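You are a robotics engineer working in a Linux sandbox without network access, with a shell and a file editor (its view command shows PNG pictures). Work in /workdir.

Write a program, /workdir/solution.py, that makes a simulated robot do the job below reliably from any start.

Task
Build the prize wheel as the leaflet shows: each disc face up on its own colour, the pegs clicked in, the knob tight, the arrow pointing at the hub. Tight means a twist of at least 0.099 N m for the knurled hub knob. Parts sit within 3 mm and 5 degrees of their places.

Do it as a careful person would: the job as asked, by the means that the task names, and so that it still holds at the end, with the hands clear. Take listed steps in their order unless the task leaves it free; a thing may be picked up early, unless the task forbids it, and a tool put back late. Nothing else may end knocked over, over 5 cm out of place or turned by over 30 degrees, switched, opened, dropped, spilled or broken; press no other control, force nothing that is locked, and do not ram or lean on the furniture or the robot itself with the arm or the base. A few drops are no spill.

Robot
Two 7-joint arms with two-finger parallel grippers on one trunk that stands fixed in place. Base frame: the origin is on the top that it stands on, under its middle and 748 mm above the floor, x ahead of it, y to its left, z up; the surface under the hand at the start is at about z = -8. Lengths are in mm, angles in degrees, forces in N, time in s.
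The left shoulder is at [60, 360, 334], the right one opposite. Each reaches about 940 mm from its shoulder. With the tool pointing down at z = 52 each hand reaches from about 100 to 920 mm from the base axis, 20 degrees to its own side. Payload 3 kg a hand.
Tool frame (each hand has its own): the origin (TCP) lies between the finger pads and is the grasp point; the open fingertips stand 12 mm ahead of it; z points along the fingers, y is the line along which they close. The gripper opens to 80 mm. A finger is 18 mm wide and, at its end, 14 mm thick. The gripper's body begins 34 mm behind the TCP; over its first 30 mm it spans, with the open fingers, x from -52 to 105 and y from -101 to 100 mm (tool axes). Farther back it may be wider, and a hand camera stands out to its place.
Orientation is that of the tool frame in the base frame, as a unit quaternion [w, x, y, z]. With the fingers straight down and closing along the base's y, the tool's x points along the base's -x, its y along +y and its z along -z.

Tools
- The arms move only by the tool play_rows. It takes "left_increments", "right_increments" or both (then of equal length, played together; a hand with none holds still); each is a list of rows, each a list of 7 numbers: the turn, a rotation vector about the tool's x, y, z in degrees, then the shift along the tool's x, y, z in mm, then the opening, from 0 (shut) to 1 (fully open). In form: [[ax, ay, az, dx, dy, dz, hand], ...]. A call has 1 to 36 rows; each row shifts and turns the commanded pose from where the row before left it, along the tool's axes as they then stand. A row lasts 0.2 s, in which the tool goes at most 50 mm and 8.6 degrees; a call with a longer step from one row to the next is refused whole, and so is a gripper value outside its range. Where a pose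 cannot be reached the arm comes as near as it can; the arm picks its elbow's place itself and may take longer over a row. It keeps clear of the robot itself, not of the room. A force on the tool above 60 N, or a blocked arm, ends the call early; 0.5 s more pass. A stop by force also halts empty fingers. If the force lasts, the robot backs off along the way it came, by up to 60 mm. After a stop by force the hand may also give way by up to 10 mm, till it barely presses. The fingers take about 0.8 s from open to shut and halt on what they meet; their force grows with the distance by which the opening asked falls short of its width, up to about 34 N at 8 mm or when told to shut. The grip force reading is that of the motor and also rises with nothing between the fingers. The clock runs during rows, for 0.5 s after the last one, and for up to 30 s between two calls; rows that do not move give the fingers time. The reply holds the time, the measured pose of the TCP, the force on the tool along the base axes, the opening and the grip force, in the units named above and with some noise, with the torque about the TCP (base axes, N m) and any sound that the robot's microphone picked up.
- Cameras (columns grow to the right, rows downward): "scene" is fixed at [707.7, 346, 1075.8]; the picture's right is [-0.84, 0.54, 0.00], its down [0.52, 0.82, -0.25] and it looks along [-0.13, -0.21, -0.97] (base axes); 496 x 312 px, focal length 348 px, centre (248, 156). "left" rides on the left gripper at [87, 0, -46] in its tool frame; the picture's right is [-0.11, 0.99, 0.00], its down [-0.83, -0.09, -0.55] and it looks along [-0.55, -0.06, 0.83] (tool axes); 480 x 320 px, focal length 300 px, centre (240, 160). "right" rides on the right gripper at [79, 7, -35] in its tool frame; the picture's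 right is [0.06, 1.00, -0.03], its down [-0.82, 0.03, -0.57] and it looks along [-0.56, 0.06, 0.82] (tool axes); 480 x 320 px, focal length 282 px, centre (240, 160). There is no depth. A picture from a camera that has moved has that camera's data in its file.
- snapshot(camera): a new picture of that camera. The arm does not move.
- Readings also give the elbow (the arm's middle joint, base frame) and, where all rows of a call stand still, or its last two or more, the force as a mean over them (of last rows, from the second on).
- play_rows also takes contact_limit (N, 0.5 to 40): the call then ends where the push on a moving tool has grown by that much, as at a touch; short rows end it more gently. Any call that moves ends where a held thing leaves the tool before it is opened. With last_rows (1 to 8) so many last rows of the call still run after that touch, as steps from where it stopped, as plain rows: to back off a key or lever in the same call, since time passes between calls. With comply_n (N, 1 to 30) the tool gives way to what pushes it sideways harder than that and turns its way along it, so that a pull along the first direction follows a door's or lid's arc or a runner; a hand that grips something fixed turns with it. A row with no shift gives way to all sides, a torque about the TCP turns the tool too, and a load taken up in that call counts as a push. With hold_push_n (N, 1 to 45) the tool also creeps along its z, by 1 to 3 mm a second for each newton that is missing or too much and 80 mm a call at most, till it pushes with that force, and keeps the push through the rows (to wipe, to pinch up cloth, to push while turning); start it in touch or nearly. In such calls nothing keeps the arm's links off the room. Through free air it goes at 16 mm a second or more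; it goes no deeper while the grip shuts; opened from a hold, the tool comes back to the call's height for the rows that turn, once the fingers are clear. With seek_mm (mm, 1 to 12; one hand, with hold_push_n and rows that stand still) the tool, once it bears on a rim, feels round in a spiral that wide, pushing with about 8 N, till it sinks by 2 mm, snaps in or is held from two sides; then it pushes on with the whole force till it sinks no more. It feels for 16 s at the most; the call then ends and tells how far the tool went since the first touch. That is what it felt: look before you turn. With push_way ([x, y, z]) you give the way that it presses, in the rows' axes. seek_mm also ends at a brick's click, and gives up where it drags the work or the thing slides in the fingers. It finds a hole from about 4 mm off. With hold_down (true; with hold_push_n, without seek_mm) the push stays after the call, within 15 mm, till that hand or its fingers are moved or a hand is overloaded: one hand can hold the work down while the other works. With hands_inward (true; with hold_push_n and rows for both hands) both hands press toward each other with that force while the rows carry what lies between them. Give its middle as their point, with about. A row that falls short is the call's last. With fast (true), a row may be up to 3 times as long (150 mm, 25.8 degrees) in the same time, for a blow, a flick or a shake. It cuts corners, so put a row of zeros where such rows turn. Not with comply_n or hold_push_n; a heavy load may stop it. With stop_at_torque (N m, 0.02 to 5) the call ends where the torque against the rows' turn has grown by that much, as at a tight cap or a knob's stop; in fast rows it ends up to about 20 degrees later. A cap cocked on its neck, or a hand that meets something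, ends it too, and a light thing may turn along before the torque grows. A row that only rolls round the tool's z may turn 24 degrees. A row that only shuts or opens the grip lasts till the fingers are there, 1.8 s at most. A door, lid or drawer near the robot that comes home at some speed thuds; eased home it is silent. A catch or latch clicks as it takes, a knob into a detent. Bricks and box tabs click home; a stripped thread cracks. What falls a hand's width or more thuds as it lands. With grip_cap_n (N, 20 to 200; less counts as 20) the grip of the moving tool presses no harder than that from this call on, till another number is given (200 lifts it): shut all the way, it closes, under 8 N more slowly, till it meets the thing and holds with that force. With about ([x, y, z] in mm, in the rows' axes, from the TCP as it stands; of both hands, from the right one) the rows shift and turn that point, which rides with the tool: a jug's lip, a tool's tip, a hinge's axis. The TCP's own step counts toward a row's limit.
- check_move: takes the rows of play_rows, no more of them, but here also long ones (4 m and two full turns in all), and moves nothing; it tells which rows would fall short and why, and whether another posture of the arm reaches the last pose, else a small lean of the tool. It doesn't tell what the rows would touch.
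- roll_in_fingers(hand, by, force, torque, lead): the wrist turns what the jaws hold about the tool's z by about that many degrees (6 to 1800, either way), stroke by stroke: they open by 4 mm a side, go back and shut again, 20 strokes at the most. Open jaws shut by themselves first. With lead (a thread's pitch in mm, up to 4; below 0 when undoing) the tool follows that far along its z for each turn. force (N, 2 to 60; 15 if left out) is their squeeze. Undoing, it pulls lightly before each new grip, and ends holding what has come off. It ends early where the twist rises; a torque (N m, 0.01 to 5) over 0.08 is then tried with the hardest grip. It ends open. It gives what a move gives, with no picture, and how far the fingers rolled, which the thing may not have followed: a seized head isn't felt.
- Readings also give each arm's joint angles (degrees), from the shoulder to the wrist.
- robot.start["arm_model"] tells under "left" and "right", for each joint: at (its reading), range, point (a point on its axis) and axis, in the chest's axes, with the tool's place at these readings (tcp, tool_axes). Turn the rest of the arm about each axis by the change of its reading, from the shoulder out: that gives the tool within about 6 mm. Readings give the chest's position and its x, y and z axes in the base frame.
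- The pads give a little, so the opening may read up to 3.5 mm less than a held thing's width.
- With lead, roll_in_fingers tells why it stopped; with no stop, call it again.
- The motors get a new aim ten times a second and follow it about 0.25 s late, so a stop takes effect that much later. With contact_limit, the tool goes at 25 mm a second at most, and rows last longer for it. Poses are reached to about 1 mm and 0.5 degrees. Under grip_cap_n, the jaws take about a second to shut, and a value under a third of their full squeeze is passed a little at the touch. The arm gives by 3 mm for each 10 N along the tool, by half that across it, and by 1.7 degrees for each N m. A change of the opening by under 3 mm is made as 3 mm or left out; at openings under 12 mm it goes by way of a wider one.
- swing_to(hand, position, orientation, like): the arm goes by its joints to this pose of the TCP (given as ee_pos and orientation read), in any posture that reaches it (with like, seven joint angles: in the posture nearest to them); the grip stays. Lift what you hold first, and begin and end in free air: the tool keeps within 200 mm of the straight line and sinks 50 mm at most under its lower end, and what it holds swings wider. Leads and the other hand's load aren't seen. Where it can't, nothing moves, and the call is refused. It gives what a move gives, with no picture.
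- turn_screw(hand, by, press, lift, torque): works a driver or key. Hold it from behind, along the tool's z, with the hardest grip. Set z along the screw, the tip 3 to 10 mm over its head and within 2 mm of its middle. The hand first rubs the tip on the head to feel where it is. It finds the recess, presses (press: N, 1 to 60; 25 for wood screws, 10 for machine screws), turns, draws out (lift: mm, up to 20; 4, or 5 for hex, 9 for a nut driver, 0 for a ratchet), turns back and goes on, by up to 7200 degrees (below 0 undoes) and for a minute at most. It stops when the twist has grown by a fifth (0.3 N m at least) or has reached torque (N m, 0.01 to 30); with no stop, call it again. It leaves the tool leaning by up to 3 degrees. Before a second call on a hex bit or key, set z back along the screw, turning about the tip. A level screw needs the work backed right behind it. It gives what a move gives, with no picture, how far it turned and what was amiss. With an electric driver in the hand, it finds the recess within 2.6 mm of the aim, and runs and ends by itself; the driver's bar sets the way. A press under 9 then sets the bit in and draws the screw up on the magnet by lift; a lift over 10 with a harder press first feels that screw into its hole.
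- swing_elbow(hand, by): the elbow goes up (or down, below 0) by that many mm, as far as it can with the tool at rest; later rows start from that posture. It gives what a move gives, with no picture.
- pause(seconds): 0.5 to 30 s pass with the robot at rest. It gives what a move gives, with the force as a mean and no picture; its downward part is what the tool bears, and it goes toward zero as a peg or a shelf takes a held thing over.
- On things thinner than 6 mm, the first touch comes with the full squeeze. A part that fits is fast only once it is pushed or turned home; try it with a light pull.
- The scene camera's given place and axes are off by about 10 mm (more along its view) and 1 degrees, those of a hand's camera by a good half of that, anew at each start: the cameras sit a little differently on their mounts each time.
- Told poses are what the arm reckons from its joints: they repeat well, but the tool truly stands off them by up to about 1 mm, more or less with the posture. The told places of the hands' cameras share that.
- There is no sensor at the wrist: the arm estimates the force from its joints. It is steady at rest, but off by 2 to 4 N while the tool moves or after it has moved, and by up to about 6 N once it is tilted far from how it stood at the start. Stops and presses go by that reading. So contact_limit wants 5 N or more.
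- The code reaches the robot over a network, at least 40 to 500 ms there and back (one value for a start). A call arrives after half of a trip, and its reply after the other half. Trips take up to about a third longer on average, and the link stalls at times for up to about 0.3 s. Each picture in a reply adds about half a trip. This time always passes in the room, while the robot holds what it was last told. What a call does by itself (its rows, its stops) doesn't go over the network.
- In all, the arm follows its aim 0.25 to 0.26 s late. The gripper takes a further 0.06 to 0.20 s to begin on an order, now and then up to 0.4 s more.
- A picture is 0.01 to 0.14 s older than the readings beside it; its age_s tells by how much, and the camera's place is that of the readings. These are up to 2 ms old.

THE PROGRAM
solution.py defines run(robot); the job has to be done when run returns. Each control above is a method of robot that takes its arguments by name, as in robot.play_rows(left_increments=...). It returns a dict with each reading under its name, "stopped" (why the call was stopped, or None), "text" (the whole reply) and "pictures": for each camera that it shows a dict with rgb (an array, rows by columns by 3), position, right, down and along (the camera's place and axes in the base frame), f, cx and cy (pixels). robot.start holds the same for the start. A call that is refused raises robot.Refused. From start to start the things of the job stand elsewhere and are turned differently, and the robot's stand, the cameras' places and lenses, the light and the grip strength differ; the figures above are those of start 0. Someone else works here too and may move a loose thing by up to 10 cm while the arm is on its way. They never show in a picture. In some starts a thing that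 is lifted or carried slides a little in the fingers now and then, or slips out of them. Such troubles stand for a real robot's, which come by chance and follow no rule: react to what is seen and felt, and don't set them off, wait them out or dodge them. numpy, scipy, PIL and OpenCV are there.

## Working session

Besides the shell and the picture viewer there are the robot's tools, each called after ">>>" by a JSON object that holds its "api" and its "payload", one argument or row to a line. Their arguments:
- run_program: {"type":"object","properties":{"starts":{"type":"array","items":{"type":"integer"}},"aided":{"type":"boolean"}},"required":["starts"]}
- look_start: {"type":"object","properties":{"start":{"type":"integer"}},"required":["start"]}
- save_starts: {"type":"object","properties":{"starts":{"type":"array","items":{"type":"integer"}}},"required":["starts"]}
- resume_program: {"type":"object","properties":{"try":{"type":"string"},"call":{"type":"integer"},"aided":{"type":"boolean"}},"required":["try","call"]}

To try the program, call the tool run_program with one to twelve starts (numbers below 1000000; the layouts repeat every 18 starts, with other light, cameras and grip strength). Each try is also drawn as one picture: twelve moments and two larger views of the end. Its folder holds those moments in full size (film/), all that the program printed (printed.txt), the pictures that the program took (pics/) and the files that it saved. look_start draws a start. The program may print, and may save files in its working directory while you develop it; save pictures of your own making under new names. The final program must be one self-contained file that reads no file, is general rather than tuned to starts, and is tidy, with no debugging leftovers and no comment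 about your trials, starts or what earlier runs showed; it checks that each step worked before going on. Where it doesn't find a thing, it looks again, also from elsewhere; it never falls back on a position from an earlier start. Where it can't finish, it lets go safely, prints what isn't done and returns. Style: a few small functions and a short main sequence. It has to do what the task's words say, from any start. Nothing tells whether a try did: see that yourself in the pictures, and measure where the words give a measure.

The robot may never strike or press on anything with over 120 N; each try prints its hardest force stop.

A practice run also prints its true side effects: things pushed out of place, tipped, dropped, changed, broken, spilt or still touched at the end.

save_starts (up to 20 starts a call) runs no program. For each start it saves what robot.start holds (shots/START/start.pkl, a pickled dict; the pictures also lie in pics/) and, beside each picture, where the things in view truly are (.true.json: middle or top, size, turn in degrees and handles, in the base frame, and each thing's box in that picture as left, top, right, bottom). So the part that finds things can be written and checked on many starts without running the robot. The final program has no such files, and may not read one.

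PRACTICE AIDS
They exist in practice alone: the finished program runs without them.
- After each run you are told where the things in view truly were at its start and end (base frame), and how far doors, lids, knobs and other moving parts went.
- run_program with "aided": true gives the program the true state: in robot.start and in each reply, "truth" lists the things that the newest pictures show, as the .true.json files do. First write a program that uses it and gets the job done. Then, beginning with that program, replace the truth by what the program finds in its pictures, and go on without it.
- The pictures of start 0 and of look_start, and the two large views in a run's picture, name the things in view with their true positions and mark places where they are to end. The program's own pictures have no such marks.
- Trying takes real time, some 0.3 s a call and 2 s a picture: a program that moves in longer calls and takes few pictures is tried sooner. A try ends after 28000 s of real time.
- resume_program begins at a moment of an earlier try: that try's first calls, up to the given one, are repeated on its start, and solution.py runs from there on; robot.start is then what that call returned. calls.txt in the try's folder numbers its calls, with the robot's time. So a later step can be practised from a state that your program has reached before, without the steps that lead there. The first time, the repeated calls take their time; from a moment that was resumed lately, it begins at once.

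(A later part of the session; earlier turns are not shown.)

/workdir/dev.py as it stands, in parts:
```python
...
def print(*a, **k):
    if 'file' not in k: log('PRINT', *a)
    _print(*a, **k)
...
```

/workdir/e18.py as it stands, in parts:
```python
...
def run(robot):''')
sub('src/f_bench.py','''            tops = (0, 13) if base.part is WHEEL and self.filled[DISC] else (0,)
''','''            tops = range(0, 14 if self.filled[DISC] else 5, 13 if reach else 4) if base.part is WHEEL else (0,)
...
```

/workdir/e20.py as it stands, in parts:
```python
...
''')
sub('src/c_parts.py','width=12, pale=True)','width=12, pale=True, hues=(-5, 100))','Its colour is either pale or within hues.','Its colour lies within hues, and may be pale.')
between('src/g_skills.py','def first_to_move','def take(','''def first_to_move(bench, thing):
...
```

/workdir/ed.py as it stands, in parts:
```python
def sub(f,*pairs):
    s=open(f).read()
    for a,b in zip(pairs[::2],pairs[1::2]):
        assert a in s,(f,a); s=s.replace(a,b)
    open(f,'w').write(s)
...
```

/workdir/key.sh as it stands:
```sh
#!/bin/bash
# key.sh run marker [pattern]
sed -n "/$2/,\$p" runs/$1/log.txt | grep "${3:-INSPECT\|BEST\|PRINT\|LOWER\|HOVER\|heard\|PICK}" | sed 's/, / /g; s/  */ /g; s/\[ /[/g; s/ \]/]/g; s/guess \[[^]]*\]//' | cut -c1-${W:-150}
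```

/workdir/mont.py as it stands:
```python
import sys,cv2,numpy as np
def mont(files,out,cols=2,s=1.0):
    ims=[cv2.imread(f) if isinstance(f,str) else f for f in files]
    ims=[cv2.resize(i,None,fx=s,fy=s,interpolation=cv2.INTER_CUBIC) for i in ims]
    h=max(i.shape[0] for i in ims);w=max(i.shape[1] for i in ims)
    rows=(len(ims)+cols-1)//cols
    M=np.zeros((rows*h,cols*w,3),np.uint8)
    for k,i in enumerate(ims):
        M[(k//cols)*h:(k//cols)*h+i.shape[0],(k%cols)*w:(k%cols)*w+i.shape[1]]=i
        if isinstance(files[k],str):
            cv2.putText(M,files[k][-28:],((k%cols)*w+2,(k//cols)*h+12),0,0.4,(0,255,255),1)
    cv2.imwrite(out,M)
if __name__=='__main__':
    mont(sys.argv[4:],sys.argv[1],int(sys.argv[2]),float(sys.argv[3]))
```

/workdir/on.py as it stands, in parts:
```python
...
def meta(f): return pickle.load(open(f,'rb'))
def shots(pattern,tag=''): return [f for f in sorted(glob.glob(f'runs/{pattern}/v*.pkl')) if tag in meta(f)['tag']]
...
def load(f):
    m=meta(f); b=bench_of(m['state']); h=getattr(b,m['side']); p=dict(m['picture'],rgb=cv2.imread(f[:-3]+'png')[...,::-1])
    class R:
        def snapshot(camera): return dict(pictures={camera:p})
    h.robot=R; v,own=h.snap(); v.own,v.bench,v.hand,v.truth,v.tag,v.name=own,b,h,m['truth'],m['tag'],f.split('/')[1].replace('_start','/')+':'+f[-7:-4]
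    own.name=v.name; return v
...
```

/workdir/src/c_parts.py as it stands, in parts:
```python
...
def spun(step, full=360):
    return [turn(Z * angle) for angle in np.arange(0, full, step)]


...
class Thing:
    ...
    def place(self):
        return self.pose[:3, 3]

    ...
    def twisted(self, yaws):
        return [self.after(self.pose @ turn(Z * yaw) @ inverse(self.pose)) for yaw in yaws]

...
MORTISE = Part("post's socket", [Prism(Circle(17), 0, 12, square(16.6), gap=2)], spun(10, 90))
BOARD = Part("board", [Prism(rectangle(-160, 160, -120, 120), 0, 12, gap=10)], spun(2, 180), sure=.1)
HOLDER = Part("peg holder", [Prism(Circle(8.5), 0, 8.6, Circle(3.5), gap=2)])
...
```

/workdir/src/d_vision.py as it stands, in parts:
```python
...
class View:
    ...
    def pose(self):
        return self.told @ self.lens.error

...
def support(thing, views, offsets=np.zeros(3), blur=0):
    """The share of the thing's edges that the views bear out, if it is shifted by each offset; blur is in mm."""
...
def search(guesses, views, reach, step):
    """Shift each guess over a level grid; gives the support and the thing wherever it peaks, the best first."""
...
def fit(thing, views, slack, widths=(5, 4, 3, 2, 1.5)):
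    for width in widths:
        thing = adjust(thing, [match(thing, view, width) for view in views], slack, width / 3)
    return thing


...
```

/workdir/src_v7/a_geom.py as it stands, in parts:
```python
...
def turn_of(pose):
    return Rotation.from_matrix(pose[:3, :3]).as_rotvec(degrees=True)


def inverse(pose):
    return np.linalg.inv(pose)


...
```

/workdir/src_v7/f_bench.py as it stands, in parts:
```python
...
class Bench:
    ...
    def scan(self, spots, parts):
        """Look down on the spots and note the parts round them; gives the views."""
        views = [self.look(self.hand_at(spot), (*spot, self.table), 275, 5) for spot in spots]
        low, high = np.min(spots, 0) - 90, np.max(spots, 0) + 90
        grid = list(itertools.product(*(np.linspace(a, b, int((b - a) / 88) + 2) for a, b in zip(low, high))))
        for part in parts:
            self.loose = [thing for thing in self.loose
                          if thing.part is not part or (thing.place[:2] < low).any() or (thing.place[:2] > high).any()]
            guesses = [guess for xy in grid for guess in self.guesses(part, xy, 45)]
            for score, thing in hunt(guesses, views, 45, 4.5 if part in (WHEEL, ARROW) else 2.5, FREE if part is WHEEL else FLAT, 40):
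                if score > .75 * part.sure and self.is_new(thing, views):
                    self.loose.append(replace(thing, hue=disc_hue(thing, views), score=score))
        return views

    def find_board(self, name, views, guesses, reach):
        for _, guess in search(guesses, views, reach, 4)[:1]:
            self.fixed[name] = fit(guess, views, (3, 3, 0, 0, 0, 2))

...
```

>>> {"api": "run_program", "payload": {
  "starts": [71,72,73,74,75,76,77,78],
  "aided": true
}}

```text
start 71: the program ran to its end; ended at 1065 s after 541 calls; force stops 0; side effects: none; picture: runs/035_start71/film.png
truly, at the start (base frame, mm): prize wheel stand middle [492.0, 57.0, 37.0], turned -93.0 degrees; nylon bearing middle [663.0, -116.0, 18.0], turned -73.0 degrees; six-colour prize wheel middle [467.0, -217.0, 29.0], turned -14.0 degrees; red prize disc middle [426.0, 341.0, 19.0], turned -29.0 degrees; yellow prize disc middle [506.0, 396.0, 19.0], turned 6.0 degrees; green prize disc middle [384.0, 280.0, 7.0], turned 105.0 degrees; orange prize disc middle [420.0, 475.0, 7.0], turned -32.0 degrees; blue prize disc middle [482.0, 249.0, 19.0], turned 158.0 degrees; purple prize disc middle [550.0, 353.0, 19.0], turned 6.0 degrees; pointer post middle [613.0, -275.0, 48.0], turned -140.0 degrees; arrow pointer middle [650.0, 435.0, 18.0], turned 38.0 degrees; rim peg middle [667.0, 255.0, 18.0], turned 44.0 degrees; rim peg middle [633.0, 291.0, 18.0], turned 117.0 degrees; rim peg middle [621.0, 369.0, 28.0], turned 40.0 degrees; rim peg middle [677.0, 156.0, 6.0], turned 104.0 degrees; rim peg middle [704.0, 292.0, 18.0], turned 154.0 degrees
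truly, at the end (base frame, mm): prize wheel stand middle [492.0, 56.0, 37.0], turned -93.0 degrees; six-colour prize wheel middle [492.0, 56.0, 48.0], turned 53.0 degrees; red prize disc middle [530.0, 106.0, 46.0], turned 10.0 degrees; yellow prize disc middle [468.0, 114.0, 46.0], turned 102.0 degrees; green prize disc middle [429.0, 64.0, 46.0], turned -111.0 degrees; orange prize disc middle [454.0, 6.0, 46.0], turned 35.0 degrees; blue prize disc middle [517.0, -2.0, 46.0], turned 162.0 degrees; purple prize disc middle [555.0, 49.0, 46.0], turned 0.0 degrees; pointer post middle [613.0, -275.0, 48.0], turned -140.0 degrees; arrow pointer middle [602.0, 441.0, 18.0], turned 31.0 degrees; rim peg middle [604.0, 251.0, 18.0], turned -114.0 degrees; rim peg middle [588.0, 292.0, 17.0], turned 42.0 degrees; rim peg middle [481.0, -36.0, 56.0], turned 126.0 degrees; rim peg middle [677.0, 156.0, 6.0], turned 104.0 degrees; rim peg middle [620.0, 299.0, 18.0], turned -36.0 degrees; rim peg middle [632.0, 357.0, 18.0], turned 106.0 degrees
Mishap: the disc is no longer where it was
Mishap: the disc slipped out of the fingers
Mishap: the fingers met something beside the peg
Mishap: the fingers met something beside the peg
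Mishap: the fingers met something beside the peg
Mishap: the fingers met something beside the peg
Mishap: the fingers met something beside the peg
Mishap: the fingers met something beside the peg
Mishap: the fingers met something beside the peg
Mishap: the fingers met something beside the peg
Not done: peg, disc, post, arrow
end 1065.3 calls 541 pics 170 MB 262

start 72: the program ran to its end; ended at 1262 s after 692 calls; force stops 0; side effects: none; picture: runs/035_start72/film.png
truly, at the start (base frame, mm): prize wheel stand middle [511.0, 15.0, 30.0], turned 95.0 degrees; nylon bearing middle [642.0, -191.0, 11.0], turned 160.0 degrees; six-colour prize wheel middle [468.0, -267.0, 23.0], turned -127.0 degrees; red prize disc middle [514.0, 431.0, 12.0], turned 16.0 degrees; yellow prize disc middle [407.0, 376.0, 12.0], turned 110.0 degrees; green prize disc middle [480.0, 348.0, 12.0], turned 98.0 degrees; orange prize disc middle [368.0, 284.0, 12.0], turned 136.0 degrees; blue prize disc middle [426.0, 438.0, 12.0], turned 64.0 degrees; purple prize disc middle [430.0, 264.0, 12.0], turned -127.0 degrees; pointer post middle [631.0, -354.0, 42.0], turned -149.0 degrees; arrow pointer middle [589.0, 513.0, -2.0], turned 98.0 degrees; rim peg middle [566.0, 170.0, -2.0], turned 116.0 degrees; rim peg middle [571.0, 255.0, 22.0], turned 24.0 degrees; rim peg middle [592.0, 339.0, 22.0], turned 128.0 degrees; rim peg middle [695.0, 117.0, -2.0], turned -157.0 degrees; rim peg middle [657.0, 218.0, 10.0], turned 156.0 degrees
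truly, at the end (base frame, mm): prize wheel stand middle [511.0, 14.0, 30.0], turned 95.0 degrees; six-colour prize wheel middle [511.0, 14.0, 42.0], turned -38.0 degrees; red prize disc middle [563.0, -25.0, 39.0], turned 159.0 degrees; yellow prize disc middle [571.0, 39.0, 39.0], turned 117.0 degrees; green prize disc middle [520.0, 79.0, 39.0], turned 136.0 degrees; orange prize disc middle [460.0, 54.0, 39.0], turned -22.0 degrees; blue prize disc middle [452.0, -10.0, 39.0], turned 130.0 degrees; purple prize disc middle [503.0, -50.0, 39.0], turned 164.0 degrees; pointer post middle [403.0, 105.0, 49.0], turned -130.0 degrees; arrow pointer middle [411.0, 99.0, 79.0], turned 141.0 degrees; rim peg middle [475.0, 102.0, 50.0], turned 7.0 degrees; rim peg middle [453.0, -61.0, 50.0], turned -104.0 degrees; rim peg middle [606.0, 1.0, 50.0], turned 117.0 degrees; rim peg middle [570.0, 89.0, 50.0], turned 142.0 degrees; rim peg middle [417.0, 27.0, 50.0], turned 66.0 degrees; rim peg middle [548.0, -74.0, 50.0], turned -172.0 degrees
Mishap: the disc is no longer where it was
end 1261.9 calls 692 pics 165 MB 257

start 73: the program ran to its end; ended at 1257 s after 703 calls; force stops 0; side effects: none; picture: runs/035_start73/film.png
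truly, at the start (base frame, mm): prize wheel stand middle [484.0, 28.0, 31.0], turned 85.0 degrees; nylon bearing middle [636.0, -234.0, 12.0], turned 112.0 degrees; six-colour prize wheel middle [467.0, -273.0, 24.0], turned 39.0 degrees; red prize disc middle [379.0, 351.0, 8.0], turned -119.0 degrees; yellow prize disc middle [510.0, 326.0, 13.0], turned -144.0 degrees; green prize disc middle [411.0, 271.0, 13.0], turned -175.0 degrees; orange prize disc middle [373.0, 459.0, 1.0], turned 58.0 degrees; blue prize disc middle [507.0, 442.0, 13.0], turned -6.0 degrees; purple prize disc middle [486.0, 250.0, 13.0], turned 25.0 degrees; pointer post middle [598.0, -398.0, 43.0], turned -158.0 degrees; arrow pointer middle [616.0, 503.0, 0.0], turned -155.0 degrees; rim peg middle [563.0, 177.0, 0.0], turned 12.0 degrees; rim peg middle [569.0, 262.0, 11.0], turned 135.0 degrees; rim peg middle [620.0, 385.0, 11.0], turned 94.0 degrees; rim peg middle [628.0, 163.0, 0.0], turned 6.0 degrees; rim peg middle [695.0, 243.0, 11.0], turned 114.0 degrees
truly, at the end (base frame, mm): prize wheel stand middle [484.0, 28.0, 31.0], turned 85.0 degrees; six-colour prize wheel middle [484.0, 28.0, 43.0], turned 115.0 degrees; red prize disc middle [457.0, 85.0, 40.0], turned -63.0 degrees; yellow prize disc middle [420.0, 33.0, 40.0], turned -149.0 degrees; green prize disc middle [448.0, -25.0, 40.0], turned 166.0 degrees; orange prize disc middle [511.0, -30.0, 40.0], turned 22.0 degrees; blue prize disc middle [548.0, 23.0, 40.0], turned -40.0 degrees; purple prize disc middle [520.0, 80.0, 40.0], turned 124.0 degrees; pointer post middle [395.0, 135.0, 50.0], turned 130.0 degrees; arrow pointer middle [401.0, 127.0, 79.0], turned 129.0 degrees; rim peg middle [399.0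, -13.0, 51.0], turned 129.0 degrees; rim peg middle [407.0, 81.0, 51.0], turned -140.0 degrees; rim peg middle [476.0, -66.0, 51.0], turned 159.0 degrees; rim peg middle [568.0, 68.0, 51.0], turned 107.0 degrees; rim peg middle [491.0, 121.0, 51.0], turned -170.0 degrees; rim peg middle [561.0, -26.0, 51.0], turned 43.0 degrees
Mishap: the knob is no longer where it was
end 1256.6 calls 703 pics 161 MB 270

start 74: the program ran to its end; ended at 1148 s after 691 calls; force stops 0; side effects: none; picture: runs/035_start74/film.png
truly, at the start (base frame, mm): prize wheel stand middle [533.0, 2.0, 31.0], turned 97.0 degrees; nylon bearing middle [657.0, -224.0, 12.0], turned -118.0 degrees; six-colour prize wheel middle [514.0, -281.0, 23.0], turned 115.0 degrees; red prize disc middle [351.0, 353.0, 1.0], turned 68.0 degrees; yellow prize disc middle [520.0, 224.0, 13.0], turned 90.0 degrees; green prize disc middle [413.0, 192.0, 13.0], turned -165.0 degrees; orange prize disc middle [355.0, 428.0, 1.0], turned -140.0 degrees; blue prize disc middle [491.0, 304.0, 13.0], turned 126.0 degrees; purple prize disc middle [541.0, 416.0, 13.0], turned 144.0 degrees; pointer post middle [655.0, -391.0, 42.0], turned 1.0 degrees; arrow pointer middle [664.0, 393.0, 12.0], turned -28.0 degrees; rim peg middle [581.0, 220.0, 12.0], turned 170.0 degrees; rim peg middle [639.0, 284.0, 12.0], turned 125.0 degrees; rim peg middle [624.0, 310.0, 24.0], turned 90.0 degrees; rim peg middle [685.0, 229.0, 12.0], turned 47.0 degrees; rim peg middle [681.0, 272.0, 22.0], turned -175.0 degrees
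truly, at the end (base frame, mm): prize wheel stand middle [534.0, 1.0, 31.0], turned 97.0 degrees; six-colour prize wheel middle [534.0, 0.0, 42.0], turned -145.0 degrees; red prize disc middle [482.0, -36.0, 40.0], turned -137.0 degrees; yellow prize disc middle [540.0, -63.0, 40.0], turned 33.0 degrees; green prize disc middle [591.0, -26.0, 40.0], turned -99.0 degrees; orange prize disc middle [585.0, 37.0, 40.0], turned -134.0 degrees; blue prize disc middle [528.0, 63.0, 40.0], turned 102.0 degrees; purple prize disc middle [477.0, 27.0, 40.0], turned -105.0 degrees; pointer post middle [427.0, 85.0, 49.0], turned 52.0 degrees; arrow pointer middle [434.0, 80.0, 78.0], turned 142.0 degrees; rim peg middle [572.0, 85.0, 50.0], turned 170.0 degrees; rim peg middle [626.0, 9.0, 50.0], turned 84.0 degrees; rim peg middle [495.0, -84.0, 50.0], turned 155.0 degrees; rim peg middle [480.0, 76.0, 50.0], turned -129.0 degrees; rim peg middle [587.0, -75.0, 50.0], turned 131.0 degrees; rim peg middle [442.0, -8.0, 50.0], turned 55.0 degrees
end 1148.1 calls 691 pics 154 MB 266

start 75: the program ran to its end; ended at 1625 s after 769 calls; force stops 1, the hardest at 60 N; side effects: none; picture: runs/035_start75/film.png
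truly, at the start (base frame, mm): prize wheel stand middle [500.0, 110.0, 31.0], turned 77.0 degrees; nylon bearing middle [671.0, -122.0, 2.0], turned 36.0 degrees; six-colour prize wheel middle [451.0, -210.0, 24.0], turned 2.0 degrees; red prize disc middle [342.0, 401.0, 3.0], turned 144.0 degrees; yellow prize disc middle [563.0, 450.0, 15.0], turned 156.0 degrees; green prize disc middle [412.0, 312.0, 15.0], turned 33.0 degrees; orange prize disc middle [328.0, 488.0, 3.0], turned -111.0 degrees; blue prize disc middle [519.0, 504.0, 15.0], turned 3.0 degrees; purple prize disc middle [486.0, 296.0, 15.0], turned 7.0 degrees; pointer post middle [606.0, -282.0, 42.0], turned 9.0 degrees; arrow pointer middle [690.0, 432.0, 13.0], turned 27.0 degrees; rim peg middle [581.0, 251.0, 2.0], turned -88.0 degrees; rim peg middle [586.0, 350.0, 23.0], turned 2.0 degrees; rim peg middle [616.0, 402.0, 13.0], turned -123.0 degrees; rim peg middle [609.0, 257.0, 2.0], turned -120.0 degrees; rim peg middle [664.0, 304.0, 13.0], turned 97.0 degrees
truly, at the end (base frame, mm): prize wheel stand middle [502.0, 111.0, 31.0], turned 77.0 degrees; six-colour prize wheel middle [502.0, 111.0, 42.0], turned 76.0 degrees; red prize disc middle [516.0, 169.0, 40.0], turned -169.0 degrees; yellow prize disc middle [459.0, 152.0, 40.0], turned 99.0 degrees; green prize disc middle [444.0, 94.0, 40.0], turned -146.0 degrees; orange prize disc middle [488.0, 53.0, 40.0], turned -171.0 degrees; blue prize disc middle [545.0, 70.0, 40.0], turned 5.0 degrees; purple prize disc middle [559.0, 128.0, 40.0], turned 69.0 degrees; pointer post middle [433.0, 222.0, 49.0], turned 31.0 degrees; arrow pointer middle [438.0, 214.0, 76.0], turned 121.0 degrees; rim peg middle [588.0, 90.0,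 50.0], turned -59.0 degrees; rim peg middle [527.0, 26.0, 50.0], turned -73.0 degrees; rim peg middle [477.0, 195.0, 50.0], turned -151.0 degrees; rim peg middle [416.0, 132.0, 50.0], turned 151.0 degrees; rim peg middle [441.0, 47.0, 50.0], turned 151.0 degrees; rim peg middle [563.0, 175.0, 50.0], turned 122.0 degrees
Mishap: the knob is no longer where it was
Mishap: the fingers met something beside the disc
end 1624.5 calls 769 pics 174 MB 275

start 76: the program ran to its end; ended at 1479 s after 815 calls; force stops 0; side effects: none; picture: runs/035_start76/film.png
truly, at the start (base frame, mm): prize wheel stand middle [498.0, 37.0, 33.0], turned 79.0 degrees; nylon bearing middle [661.0, -172.0, 13.0], turned 28.0 degrees; six-colour prize wheel middle [469.0, -257.0, 26.0], turned -49.0 degrees; red prize disc middle [339.0, 358.0, 2.0], turned 20.0 degrees; yellow prize disc middle [468.0, 445.0, 15.0], turned 68.0 degrees; green prize disc middle [479.0, 245.0, 15.0], turned 25.0 degrees; orange prize disc middle [335.0, 442.0, 2.0], turned -119.0 degrees; blue prize disc middle [403.0, 294.0, 15.0], turned 72.0 degrees; purple prize disc middle [522.0, 352.0, 15.0], turned -121.0 degrees; pointer post middle [635.0, -345.0, 45.0], turned 84.0 degrees; arrow pointer middle [556.0, 512.0, 1.0], turned -163.0 degrees; rim peg middle [573.0, 256.0, 13.0], turned 67.0 degrees; rim peg middle [616.0, 291.0, 13.0], turned -123.0 degrees; rim peg middle [597.0, 386.0, 13.0], turned 66.0 degrees; rim peg middle [682.0, 242.0, 13.0], turned -126.0 degrees; rim peg middle [695.0, 330.0, 13.0], turned 81.0 degrees
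truly, at the end (base frame, mm): prize wheel stand middle [498.0, 37.0, 33.0], turned 78.0 degrees; six-colour prize wheel middle [498.0, 37.0, 45.0], turned 32.0 degrees; red prize disc middle [554.0, 72.0, 43.0], turned 23.0 degrees; yellow prize disc middle [495.0, 103.0, 43.0], turned 115.0 degrees; green prize disc middle [439.0, 68.0, 43.0], turned 132.0 degrees; orange prize disc middle [442.0, 2.0, 43.0], turned 48.0 degrees; blue prize disc middle [500.0, -29.0, 43.0], turned -1.0 degrees; purple prize disc middle [556.0, 6.0, 43.0], turned -119.0 degrees; pointer post middle [418.0, 158.0, 52.0], turned 123.0 degrees; arrow pointer middle [424.0, 149.0, 83.0], turned 124.0 degrees; rim peg middle [549.0, -45.0, 54.0], turned -163.0 degrees; rim peg middle [452.0, -49.0, 54.0], turned 168.0 degrees; rim peg middle [543.0, 123.0, 54.0], turned 108.0 degrees; rim peg middle [595.0, 40.0, 54.0], turned 76.0 degrees; rim peg middle [400.0, 34.0, 54.0], turned 106.0 degrees; rim peg middle [446.0, 120.0, 54.0], turned -164.0 degrees
Mishap: the peg is no longer where it was
end 1479.3 calls 815 pics 219 MB 264

start 77: the program ran to its end; ended at 1298 s after 674 calls; force stops 0; side effects: none; picture: runs/035_start77/film.png
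truly, at the start (base frame, mm): prize wheel stand middle [465.0, 71.0, 25.0], turned 77.0 degrees; nylon bearing middle [667.0, -10.0, -4.0], turned -112.0 degrees; six-colour prize wheel middle [452.0, -234.0, 19.0], turned 177.0 degrees; red prize disc middle [526.0, 353.0, 9.0], turned -89.0 degrees; yellow prize disc middle [424.0, 337.0, 9.0], turned -72.0 degrees; green prize disc middle [411.0, 252.0, 9.0], turned -37.0 degrees; orange prize disc middle [384.0, 488.0, -2.0], turned 62.0 degrees; blue prize disc middle [479.0, 297.0, 9.0], turned 2.0 degrees; purple prize disc middle [472.0, 423.0, 9.0], turned -27.0 degrees; pointer post middle [625.0, -269.0, 36.0], turned 76.0 degrees; arrow pointer middle [568.0, 559.0, -4.0], turned 156.0 degrees; rim peg middle [588.0, 289.0, 20.0], turned 100.0 degrees; rim peg middle [599.0, 331.0, 7.0], turned 106.0 degrees; rim peg middle [585.0, 378.0, 18.0], turned 123.0 degrees; rim peg middle [633.0, 271.0, 18.0], turned -2.0 degrees; rim peg middle [700.0, 271.0, -4.0], turned -77.0 degrees
truly, at the end (base frame, mm): prize wheel stand middle [465.0, 70.0, 25.0], turned 73.0 degrees; six-colour prize wheel middle [465.0, 70.0, 36.0], turned -103.0 degrees; red prize disc middle [451.0, 12.0, 34.0], turned -55.0 degrees; yellow prize disc middle [508.0, 29.0, 34.0], turned -6.0 degrees; green prize disc middle [521.0, 87.0, 34.0], turned -5.0 degrees; orange prize disc middle [478.0, 127.0, 34.0], turned 66.0 degrees; blue prize disc middle [421.0, 110.0, 34.0], turned -7.0 degrees; purple prize disc middle [408.0, 52.0, 34.0], turned 83.0 degrees; pointer post middle [403.0, 183.0, 43.0], turned 118.0 degrees; arrow pointer middle [408.0, 176.0, 70.0], turned 119.0 degrees; rim peg middle [490.0, -14.0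, 45.0], turned 28.0 degrees; rim peg middle [550.0, 50.0, 44.0], turned 92.0 degrees; rim peg middle [524.0, 134.0, 44.0], turned 170.0 degrees; rim peg middle [405.0, 6.0, 44.0], turned 45.0 degrees; rim peg middle [439.0, 153.0, 44.0], turned -163.0 degrees; rim peg middle [380.0, 89.0, 44.0], turned -120.0 degrees
Mishap: the bearing is no longer where it was
Mishap: the disc slipped out of the fingers
end 1298.0 calls 674 pics 168 MB 265

start 78: the program ran to its end; ended at 1555 s after 754 calls; force stops 0; side effects: none; picture: runs/035_start78/film.png
truly, at the start (base frame, mm): prize wheel stand middle [445.0, 131.0, 33.0], turned -95.0 degrees; nylon bearing middle [684.0, 29.0, 3.0], turned -61.0 degrees; six-colour prize wheel middle [515.0, -205.0, 26.0], turned -46.0 degrees; red prize disc middle [334.0, 380.0, 12.0], turned 41.0 degrees; yellow prize disc middle [385.0, 309.0, 16.0], turned 149.0 degrees; green prize disc middle [493.0, 421.0, 16.0], turned 109.0 degrees; orange prize disc middle [336.0, 484.0, 11.0], turned 175.0 degrees; blue prize disc middle [467.0, 308.0, 16.0], turned 2.0 degrees; purple prize disc middle [464.0, 484.0, 16.0], turned -84.0 degrees; pointer post middle [673.0, -270.0, 44.0], turned 100.0 degrees; arrow pointer middle [618.0, 512.0, 14.0], turned -62.0 degrees; rim peg middle [532.0, 312.0, 14.0], turned 150.0 degrees; rim peg middle [564.0, 334.0, 25.0], turned 174.0 degrees; rim peg middle [576.0, 416.0, 14.0], turned -162.0 degrees; rim peg middle [616.0, 294.0, 14.0], turned 139.0 degrees; rim peg middle [613.0, 347.0, 26.0], turned -13.0 degrees
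truly, at the end (base frame, mm): prize wheel stand middle [445.0, 131.0, 33.0], turned -96.0 degrees; six-colour prize wheel middle [445.0, 131.0, 44.0], turned 7.0 degrees; red prize disc middle [504.0, 137.0, 41.0], turned 47.0 degrees; yellow prize disc middle [468.0, 186.0, 41.0], turned -145.0 degrees; green prize disc middle [408.0, 179.0, 41.0], turned 86.0 degrees; orange prize disc middle [385.0, 124.0, 41.0], turned -15.0 degrees; blue prize disc middle [421.0, 76.0, 41.0], turned -141.0 degrees; purple prize disc middle [480.0, 82.0, 41.0], turned 179.0 degrees; pointer post middle [528.0, 30.0, 50.0], turned -141.0 degrees; arrow pointer middle [522.0, 37.0, 78.0], turned -51.0 degrees; rim peg middle [363.0, 166.0, 51.0], turned -128.0 degrees; rim peg middle [455.0, 43.0, 51.0], turned 91.0 degrees; rim peg middle [516.0, 184.0, 51.0], turned 113.0 degrees; rim peg middle [526.0, 96.0, 51.0], turned 54.0 degrees; rim peg middle [374.0, 78.0, 51.0], turned -41.0 degrees; rim peg middle [434.0, 219.0, 51.0], turned -69.0 degrees
Mishap: the disc slid in the fingers
end 1554.9 calls 754 pics 169 MB 266
```

```bash
cd /workdir; W=175 ./key.sh 035_start71 "= pegs_are_in" "INSPECT\|BEST\|PRINT\|grasp.feel\|grip.open\|lift.move\|stopped"; grep PRINT runs/035_start71/log.txt | head -3
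```

```text
 330 693.4 INSPECT  0.42 -> peg [620.3 368.7 29.3] tilt 0 ERR [-0.7 -0.3 1.3] true tilt 0 rim pe c 0.32
 330 693.4 BEST_GRIP [620.3 368.7 42.1] x [-0.5 0.9 -0.] open 26 crowd 0.1 z [0. -0. -1.]
 336 704.0 l grasp.feel_to 8 [620.7 368.4 42.5] F [-0.2 -0.4 -1.1] w 26.1 q [4 124 -5 25 -57] 
 337 705.2 l grip.open 1 [620.7 368.4 42.6] F [-0.4 -0.3 -0.8] w 10.5 q [4 124 -5 25 -57] 
 338 706.4 l lift.move 3 [620.8 369.0 66.5] F [2.0 -1.2 -1.3] w 10.5 q [4 125 -5 27 -58] 
 344 715.2 l lower.feel_to 8 [482.9 -37.5 75.3] F [0.0 0.9 1.6] w 10.5 q [0 120 0 32 67] {'stopped': 'TOUCH'}
 364 738.5 INSPECT  0.40 -> peg [631.8 290.7 18.2] tilt 90 ERR [-1.2 -0.3 0.2] true tilt 90 rim pe c 0.31
 364 738.5 BEST_GRIP [631.5 290.7 26.] x [-0.6 0.8 -0.] open 38 crowd 0.5 z [0. -0. -1.]
 370 747.9 l grasp.feel_to 6 [631.6 291.0 26.1] F [-2.4 0.1 -1.5] w 37.8 q [3 120 -4 25 -42] 
 371 750.7 l grip.open 1 [631.8 291.1 26.3] F [1.4 -0.3 -1.6] w 18.3 q [3 120 -4 25 -42] 
 372 751.9 l lift.move 3 [631.1 290.6 50.2] F [0.0 -1.4 -4.7] w 17.9 q [3 121 -4 27 -42] 
 374 758.8 l lay_down.feel_to 18 [580.4 300.4 25.7] F [-0.4 0.8 0.7] w 10.5 q [2 130 -3 20 -36] {'stopped': 'TOUCH'}
 380 766.5 INSPECT  1.00 -> peg [587.5 291.8 18.2] tilt 90 ERR [-0.5 -0.2 1.2] true tilt 90 rim pe c 0.29
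 380 766.5 BEST_GRIP [582.4 297.2 26.] x [-0.7 0.7 -0.] open 22 crowd 0.5 z [0. -0. -1.]
 386 775.1 l grasp.feel_to 5 [582.0 298.1 33.9] F [-0.3 -0.6 0.0] w 22.6 q [7 130 -10 21 -34] {'stopped': 'TOUCH'}
 386 775.1 PRINT Mishap: the fingers met something beside the peg
 401 804.6 INSPECT  0.41 -> peg [587.9 291.2 18.2] tilt 90 ERR [-0.1 -0.8 1.2] true tilt 90 rim pe c 0.29
 401 804.6 BEST_GRIP [587.7 291.4 26.] x [-0.7 -0.7 -0.] open 38 crowd 0.5 z [0. 0. -1.]
 401 804.6 BEST_GRIP [587.7 291.4 26.] x [-0.7 -0.7 -0.] open 38 crowd 0.5 z [0. 0. -1.]
 407 813.1 l grasp.feel_to 5 [588.5 291.4 33.8] F [-1.5 1.2 0.0] w 37.4 q [0 129 0 22 50] {'stopped': 'TOUCH'}
 407 813.1 PRINT Mishap: the fingers met something beside the peg
 422 840.4 INSPECT  0.37 -> peg [603.1 250.8 18.2] tilt 90 ERR [-0.9 -0.2 0.2] true tilt 90 rim pe c 0.33
 422 840.4 BEST_GRIP [610. 247.8 26.] x [0.9 -0.4 -0.] open 22 crowd 0.6 z [-0. 0. -1.]
 422 840.4 BEST_GRIP [610. 247.8 26.] x [0.9 -0.4 -0.] open 22 crowd 0.6 z [-0. 0. -1.]
 428 851.2 l grasp.feel_to 6 [611.7 248.1 33.8] F [-0.2 2.3 -1.1] w 21.4 q [39 120 -48 35 -161] {'stopped': 'TOUCH'}
 428 851.2 PRINT Mishap: the fingers met something beside the peg
 445 884.6 INSPECT  0.40 -> peg [603.4 250.5 18.2] tilt 90 ERR [-0.6 -0.5 0.2] true tilt 90 rim pe c 0.36
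 445 884.6 BEST_GRIP [603.7 250.4 26.] x [0.5 0.8 -0.] open 39 crowd 0.5 z [-0. -0. -1.]
 445 884.6 BEST_GRIP [603.7 250.4 26.] x [0.5 0.8 -0.] open 39 crowd 0.5 z [-0. -0. -1.]
 451 895.1 l grasp.feel_to 6 [604.0 250.3 33.6] F [0.4 -0.9 0.9] w 39.4 q [20 123 -26 27 -96] {'stopped': 'TOUCH'}
 451 895.1 PRINT Mishap: the fingers met something beside the peg
 466 926.1 INSPECT  0.35 -> peg [630.6 355.9 18.2] tilt 90 ERR [-1.4 -1.1 0.2] true tilt 90 rim pe c 0.33
 466 926.1 BEST_GRIP [623.4 353.8 26.] x [-1. -0.3 -0.] open 22 crowd 0.7 z [0. 0. -1.]
 472 933.9 l grasp.feel_to 6 [623.4 354.0 33.8] F [-0.1 -0.4 1.0] w 21.4 q [8 123 -10 25 24] {'stopped': 'TOUCH'}
 472 933.9 PRINT Mishap: the fingers met something beside the peg
 489 964.6 INSPECT  0.40 -> peg [630.6 356.1 18.2] tilt 90 ERR [-1.4 -0.9 0.2] true tilt 90 rim pe c 0.28
 489 964.6 BEST_GRIP [623.4 354. 26.] x [-1. -0.3 -0.] open 22 crowd 0.6 z [0. 0. -1.]
 495 972.5 l grasp.feel_to 6 [622.7 353.9 34.1] F [0.2 -1.7 1.1] w 21.4 q [2 123 -3 25 19] {'stopped': 'TOUCH'}
 495 972.5 PRINT Mishap: the fingers met something beside the peg
 510 1002.9 INSPECT  0.36 -> peg [619.3 298.1 18.2] tilt 90 ERR [-0.7 -0.9 0.2] true tilt 90 rim pe c 0.33
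 510 1002.9 BEST_GRIP [619.5 298.4 26.] x [-1. 0.1 -0.] open 39 crowd 0.5 z [0. -0. -1.]
 510 1002.9 BEST_GRIP [619.5 298.4 26.] x [-1. 0.1 -0.] open 39 crowd 0.5 z [0. -0. -1.]
 516 1012.9 l grasp.feel_to 6 [619.6 298.2 33.8] F [-0.3 0.6 0.7] w 39.8 q [6 123 -9 25 6] {'stopped': 'TOUCH'}
 516 1012.9 PRINT Mishap: the fingers met something beside the peg
 531 1045.8 INSPECT  0.35 -> peg [619.6 298.4 18.2] tilt 90 ERR [-0.4 -0.6 0.2] true tilt 90 rim pe c 0.32
 531 1045.8 BEST_GRIP [626.4 303.1 26.] x [0.8 0.6 -0.] open 28 crowd 0.5 z [-0. -0. -1.]
 531 1045.8 BEST_GRIP [626.4 303.1 26.] x [0.8 0.6 -0.] open 28 crowd 0.5 z [-0. -0. -1.]
 537 1057.5 l grasp.feel_to 6 [626.7 302.5 33.7] F [-1.0 0.8 1.4] w 27.7 q [47 117 -57 42 -106] {'stopped': 'TOUCH'}
 537 1057.5 PRINT Mishap: the fingers met something beside the peg
 538 1058.5 PRINT Not done: peg disc post arrow
 541 1065.3 PRINT end 1065.3 calls 541 pics 170 MB 262
 234  548.6 PRINT Mishap: the disc is no longer where it was
 287  626.9 PRINT Mishap: the disc slipped out of the fingers
 386  775.1 PRINT Mishap: the fingers met something beside the peg
```

View /workdir/runs/035_start71/film.png

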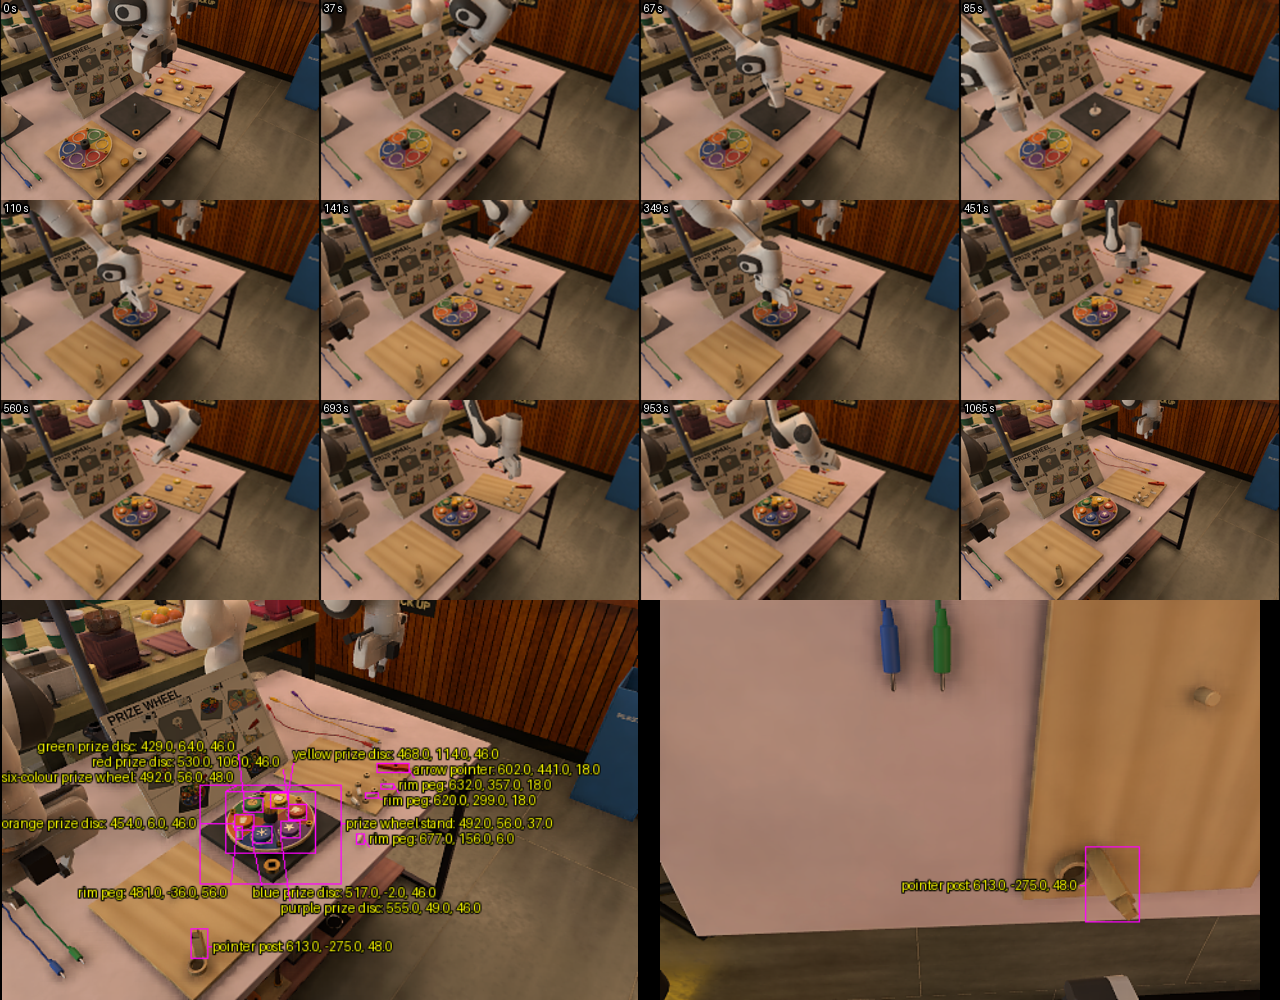

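```bash
cd /workdir && cat > t66.py <<'E'
from on import *
last=None
for f in shots('035_start71'):
    m=meta(f)
    for t in m['truth']:
        if 'arrow' in t['name'] and t['centre']!=last: print(f[-7:-4],m['tag'],t['centre'],t['yaw']); last=t['centre']
F=shots('03[45]*','find.scan.look'); n=0
for i in range(0,len(F),3):
    if not (i%9==0 or '71' in F[i]): continue
    views=[load(f) for f in F[i:i+3]]; b=views[0].bench; side=views[0].hand.side
    board=b.fixed.get(side+' board')
    if not board: continue
    c=np.mean([v.pose[:3,3]+275*v.pose[:3,2] for v in views],0)
    t0=time.time()
    r=search(board.twisted(range(-24,25,2)),views,120,4)[:1]
    if not r: print(views[0].name,side,'none',np.linalg.norm((c-board.place)[:2]).round()); continue
    new=fit(r[0][1],views,(3,3,0,0,0,2))
    print(views[0].name,side,np.linalg.norm((c-board.place)[:2]).round(),(new.place-board.place)[:2].round(),turn_of(inverse(board.pose)@new.pose)[2].round(),f'{support(board,views):.2f} {support(new,views):.2f} {time.time()-t0:.1f}s')
E
timeout 550 ./py t66.py
```

```text
001 bearing_is_on.measure_wheel.look [650.0, 435.0, 18.0] 38.0
112 place_peg.take.find.look_round.look [602.0, 441.0, 18.0] 31.0
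034/59:104 right 249.0 [-1. -2.] -0.0 0.37 0.52 1.0s
034/59:182 left 14.0 [0. 0.] -0.0 0.54 0.54 0.7s
034/60:129 left 38.0 [ 0. -1.] 0.0 0.36 0.37 0.7s
034/61:096 left 138.0 [-1.  1.] -0.0 0.45 0.54 0.9s
034/62:072 left 34.0 [ 0. -0.] 0.0 0.48 0.49 0.8s
034/63:107 left 157.0 [-1. -0.] -0.0 0.36 0.46 0.9s
034/64:113 right 220.0 [-0.  0.] 0.0 0.46 0.46 0.9s
034/64:159 right 221.0 [1. 1.] 0.0 0.43 0.29 0.9s
034/64:186 right 98.0 [0. 0.] 0.0 0.50 0.52 0.9s
034/64:227 right 289.0 [1. 0.] 0.0 0.34 0.34 1.0s
034/64:251 right 230.0 [1. 1.] 0.0 0.39 0.32 1.1s
034/64:275 right 232.0 [0. 1.] -0.0 0.41 0.31 1.0s
034/64:307 right 176.0 [-1.  0.] -0.0 0.54 0.58 0.9s
034/66:101 right 275.0 [-1. -2.] 1.0 0.26 0.43 0.9s
034/68:077 left 166.0 [1. 1.] 0.0 0.42 0.37 1.0s
034/69:128 left 287.0 [4. 6.] 1.0 0.32 0.28 1.0s
034/69:163 right 259.0 [-0. -2.] -0.0 0.30 0.47 1.0s
034/69:200 left 139.0 [-0. -2.] -1.0 0.39 0.46 0.9s
034/70:112 right 239.0 [-1. -1.] 0.0 0.29 0.37 0.9s
035/71:076 left 117.0 [ 0. -0.] -0.0 0.50 0.51 0.8s
035/71:092 left 107.0 [ 0. -0.] -0.0 0.48 0.49 0.9s
035/71:117 left 43.0 [-59.  17.] -5.0 0.01 0.44 0.9s
035/71:125 left 51.0 [-59.  17.] -5.0 -0.01 0.49 0.9s
035/71:133 left 100.0 [-59.  17.] -5.0 0.01 0.51 0.9s
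035/71:141 left 95.0 [-60.  18.] -5.0 -0.00 0.64 0.8s
035/71:149 left 66.0 [-59.  17.] -5.0 0.00 0.48 0.8s
035/71:157 left 65.0 [-59.  17.] -5.0 0.01 0.47 0.9s
035/71:165 left 70.0 [-59.  17.] -5.0 0.01 0.53 0.9s
035/75:044 right 100.0 [-0. -1.] -0.0 0.38 0.45 0.8s
035/76:134 right 122.0 [-0. -0.] -0.0 0.44 0.44 0.9s
035/76:166 right 132.0 [0. 0.] -0.0 0.38 0.36 0.9s
035/76:171 right 121.0 [-0. -0.] -0.0 0.46 0.45 0.9s
035/77:019 right 278.0 [-2. -0.] 0.0 0.49 0.59 1.0s
```

```bash
cd /workdir && cat > e22.py <<'E'
from ed import *
sub('src/f_bench.py','''        low, high = np.min(spots, 0) - 90''','''        for name, board in list(self.fixed.items()):
            if board.part is BOARD and np.linalg.norm(board.place[:2] - np.mean(spots, 0)) < 250 and support(board, views) < BOARD.sure:
                self.find_board(name, views, board.twisted(range(-30, 31, 2)), 120)
        low, high = np.min(spots, 0) - 90''','"""Look down on the spots and note the parts round them; gives the views."""','"""Look down on the spots and note the parts round them, and a board that was moved; gives the views."""')
sub('src/c_parts.py','spun(2, 180), sure=.1)','spun(2, 180))')
E
./py e22.py; grep -n "BOARD.sure\|BOARD.rests\|resting(BOARD" src/*.py | cut -c1-80; ./py chk.py '035*'; grep "force on the tool passed" runs/035_start75/log.txt | cut -c1-90; W=170 ./key.sh 035_start75 "= discs_are_in" "INSPECT\|BEST\|PRINT\|grasp.feel" | grep -B3 -A3 "Mishap"; W=170 ./key.sh 035_start78 "= discs_are_in" "INSPECT\|BEST\|PRINT\|grip.open\|lift.move" | grep -B4 -A3 "Mishap"
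```

```text
src/f_bench.py:167:            if board.part is BOARD and np.linalg.norm(board.p
035_start71 pegs ['1/8.0'] tilts {}
    crowd [0.6, 0.6, 0.6, 0.7] [3.0, 3.5] peg tries 1 head 0 snaps 1 maxF 35.5
035_start72 pegs ['1/8.0', '1/8.0', '1/8.0', '1/8.0', '0/8.0', '0/8.0'] tilts {}
    crowd [0.5, 0.5, 0.6, 0.8] [1.6, 2.3] peg tries 6 head 0 snaps 6 maxF 13.6
035_start73 pegs ['1/8.0', '0/8.0', '0/8.0', '1/8.0', '4/8.0', '0/8.0'] tilts {}
    crowd [0.3, 0.4, 1.3, 2.0] [3.1, 3.5] peg tries 6 head 0 snaps 6 maxF 46.9
035_start74 pegs ['0/8.0', '1/8.0', '0/8.0', '1/8.0', '1/8.0', '0/8.0'] tilts {}
    crowd [0.4, 0.4, 0.5, 0.5] [2.3, 2.7] peg tries 6 head 0 snaps 6 maxF 39.7
035_start75 pegs ['2/8.0', '0/8.0', '0/8.0', '0/8.0', '0/8.0', '1/8.0'] tilts {}
    stand [('1bearing_is_on.', (500.0, 110.0, 77.0)), ('17bearing_is_on.', (501.0, 112.0, 77.0))]
    crowd [1.2, 1.5, 1.6, 1.6] [3.8, 4.0] peg tries 6 head 0 snaps 6 maxF 34.8
035_start76 pegs ['2/9.0', '1/9.0', '1/9.0', '0/9.0', '1/9.0', '0/9.0'] tilts {}
    crowd [0.3, 0.4, 0.6, 1.8] [1.0, 1.3] peg tries 6 head 0 snaps 6 maxF 11.0
035_start77 pegs ['1/9.0', '0/8.0', '1/8.0', '1/8.0', '1/8.0', '1/8.0'] tilts {}
    stand [('1bearing_is_on.', (465.0, 71.0, 77.0)), ('52knob_is_tight.', (464.0, 70.0, 73.0))]
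    crowd [1.5, 1.5, 1.6, 2.0] [3.4, 3.7] peg tries 6 head 0 snaps 6 maxF 14.8
035_start78 pegs ['1/7.0', '2/7.0', '1/7.0', '0/7.0', '0/7.0', '0/7.0'] tilts {}
    crowd [1.0, 1.0, 1.5, 1.7] [3.9, 4.0] peg tries 6 head 0 snaps 6 maxF 30.6
  44   93.1    r seat.seek 7 [501.1, 112.4, 33.0] F [-1.1, 0.4, -0.2] w 49.6 q [  3 103  -
 189 562.4 l grasp.feel_to 6 [485.8 297.0 26.2] F [-0.4 -0.8 1.2] w 54.7 q [7 143 18 23 35] 
 203 586.8 l grasp.feel_to 8 [561.1 129.9 49.6] F [-0.9 0.3 0.3] w 49.0 q [24 125 -27 28 -59] 
 217 611.6 l grasp.feel_to 7 [561.1 129.4 57.9] F [-1.7 -0.4 2.8] w 49.0 q [28 124 -31 30 -73] {'stopped': 'TOUCH'}
 217 611.6 PRINT Mishap: the fingers met something beside the disc
 234 643.7 INSPECT  0.47 -> disc [560.5 128.6 33.6] tilt 0 ERR [0.5 1.6 0.7] true tilt 0 purple c 0.34
 234 643.7 BEST_GRIP [560.5 128.6 53.] x [-0.6 0.6 0.4] open 55 crowd 0.4 z [-0.3 0.3 -0.9]
 240 654.8 l grasp.feel_to 5 [560.2 128.3 53.0] F [-0.5 0.0 0.5] w 55.1 q [12 106 -16 61 -7] 
 240 600.8 l grip.open 1 [332.1 484.0 22.3] F [-0.5 -0.3 -0.4] w 40.6 q [-7 160 2 23 -13] 
 241 602.3 l lift.move 3 [324.0 483.5 44.7] F [-0.7 -0.3 -1.2] w 40.6 q [-8 163 0 26 -12] 
 254 625.8 l grip.open 1 [385.3 123.4 50.6] F [-0.9 0.0 -0.9] w 47.9 q [25 122 152 -30 71] 
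 255 627.3 l lift.move 3 [385.0 123.7 74.8] F [-1.1 -0.5 -0.2] w 40.3 q [28 122 154 -32 69] 
 256 628.8 PRINT Mishap: the disc slid in the fingers
 279 685.5 INSPECT  0.38 -> None 
 284 698.1 INSPECT  0.64 -> disc [461.7 -41.4 -2.8] tilt 0 ERR [-0.3 0.6 -0.7] true tilt 0 orange c 0.51
 284 698.1 BEST_GRIP [461.7 -41.4 13.8] x [0. -1. -0.] open 55 crowd 0.3 z [-0. 0. -1.]
```

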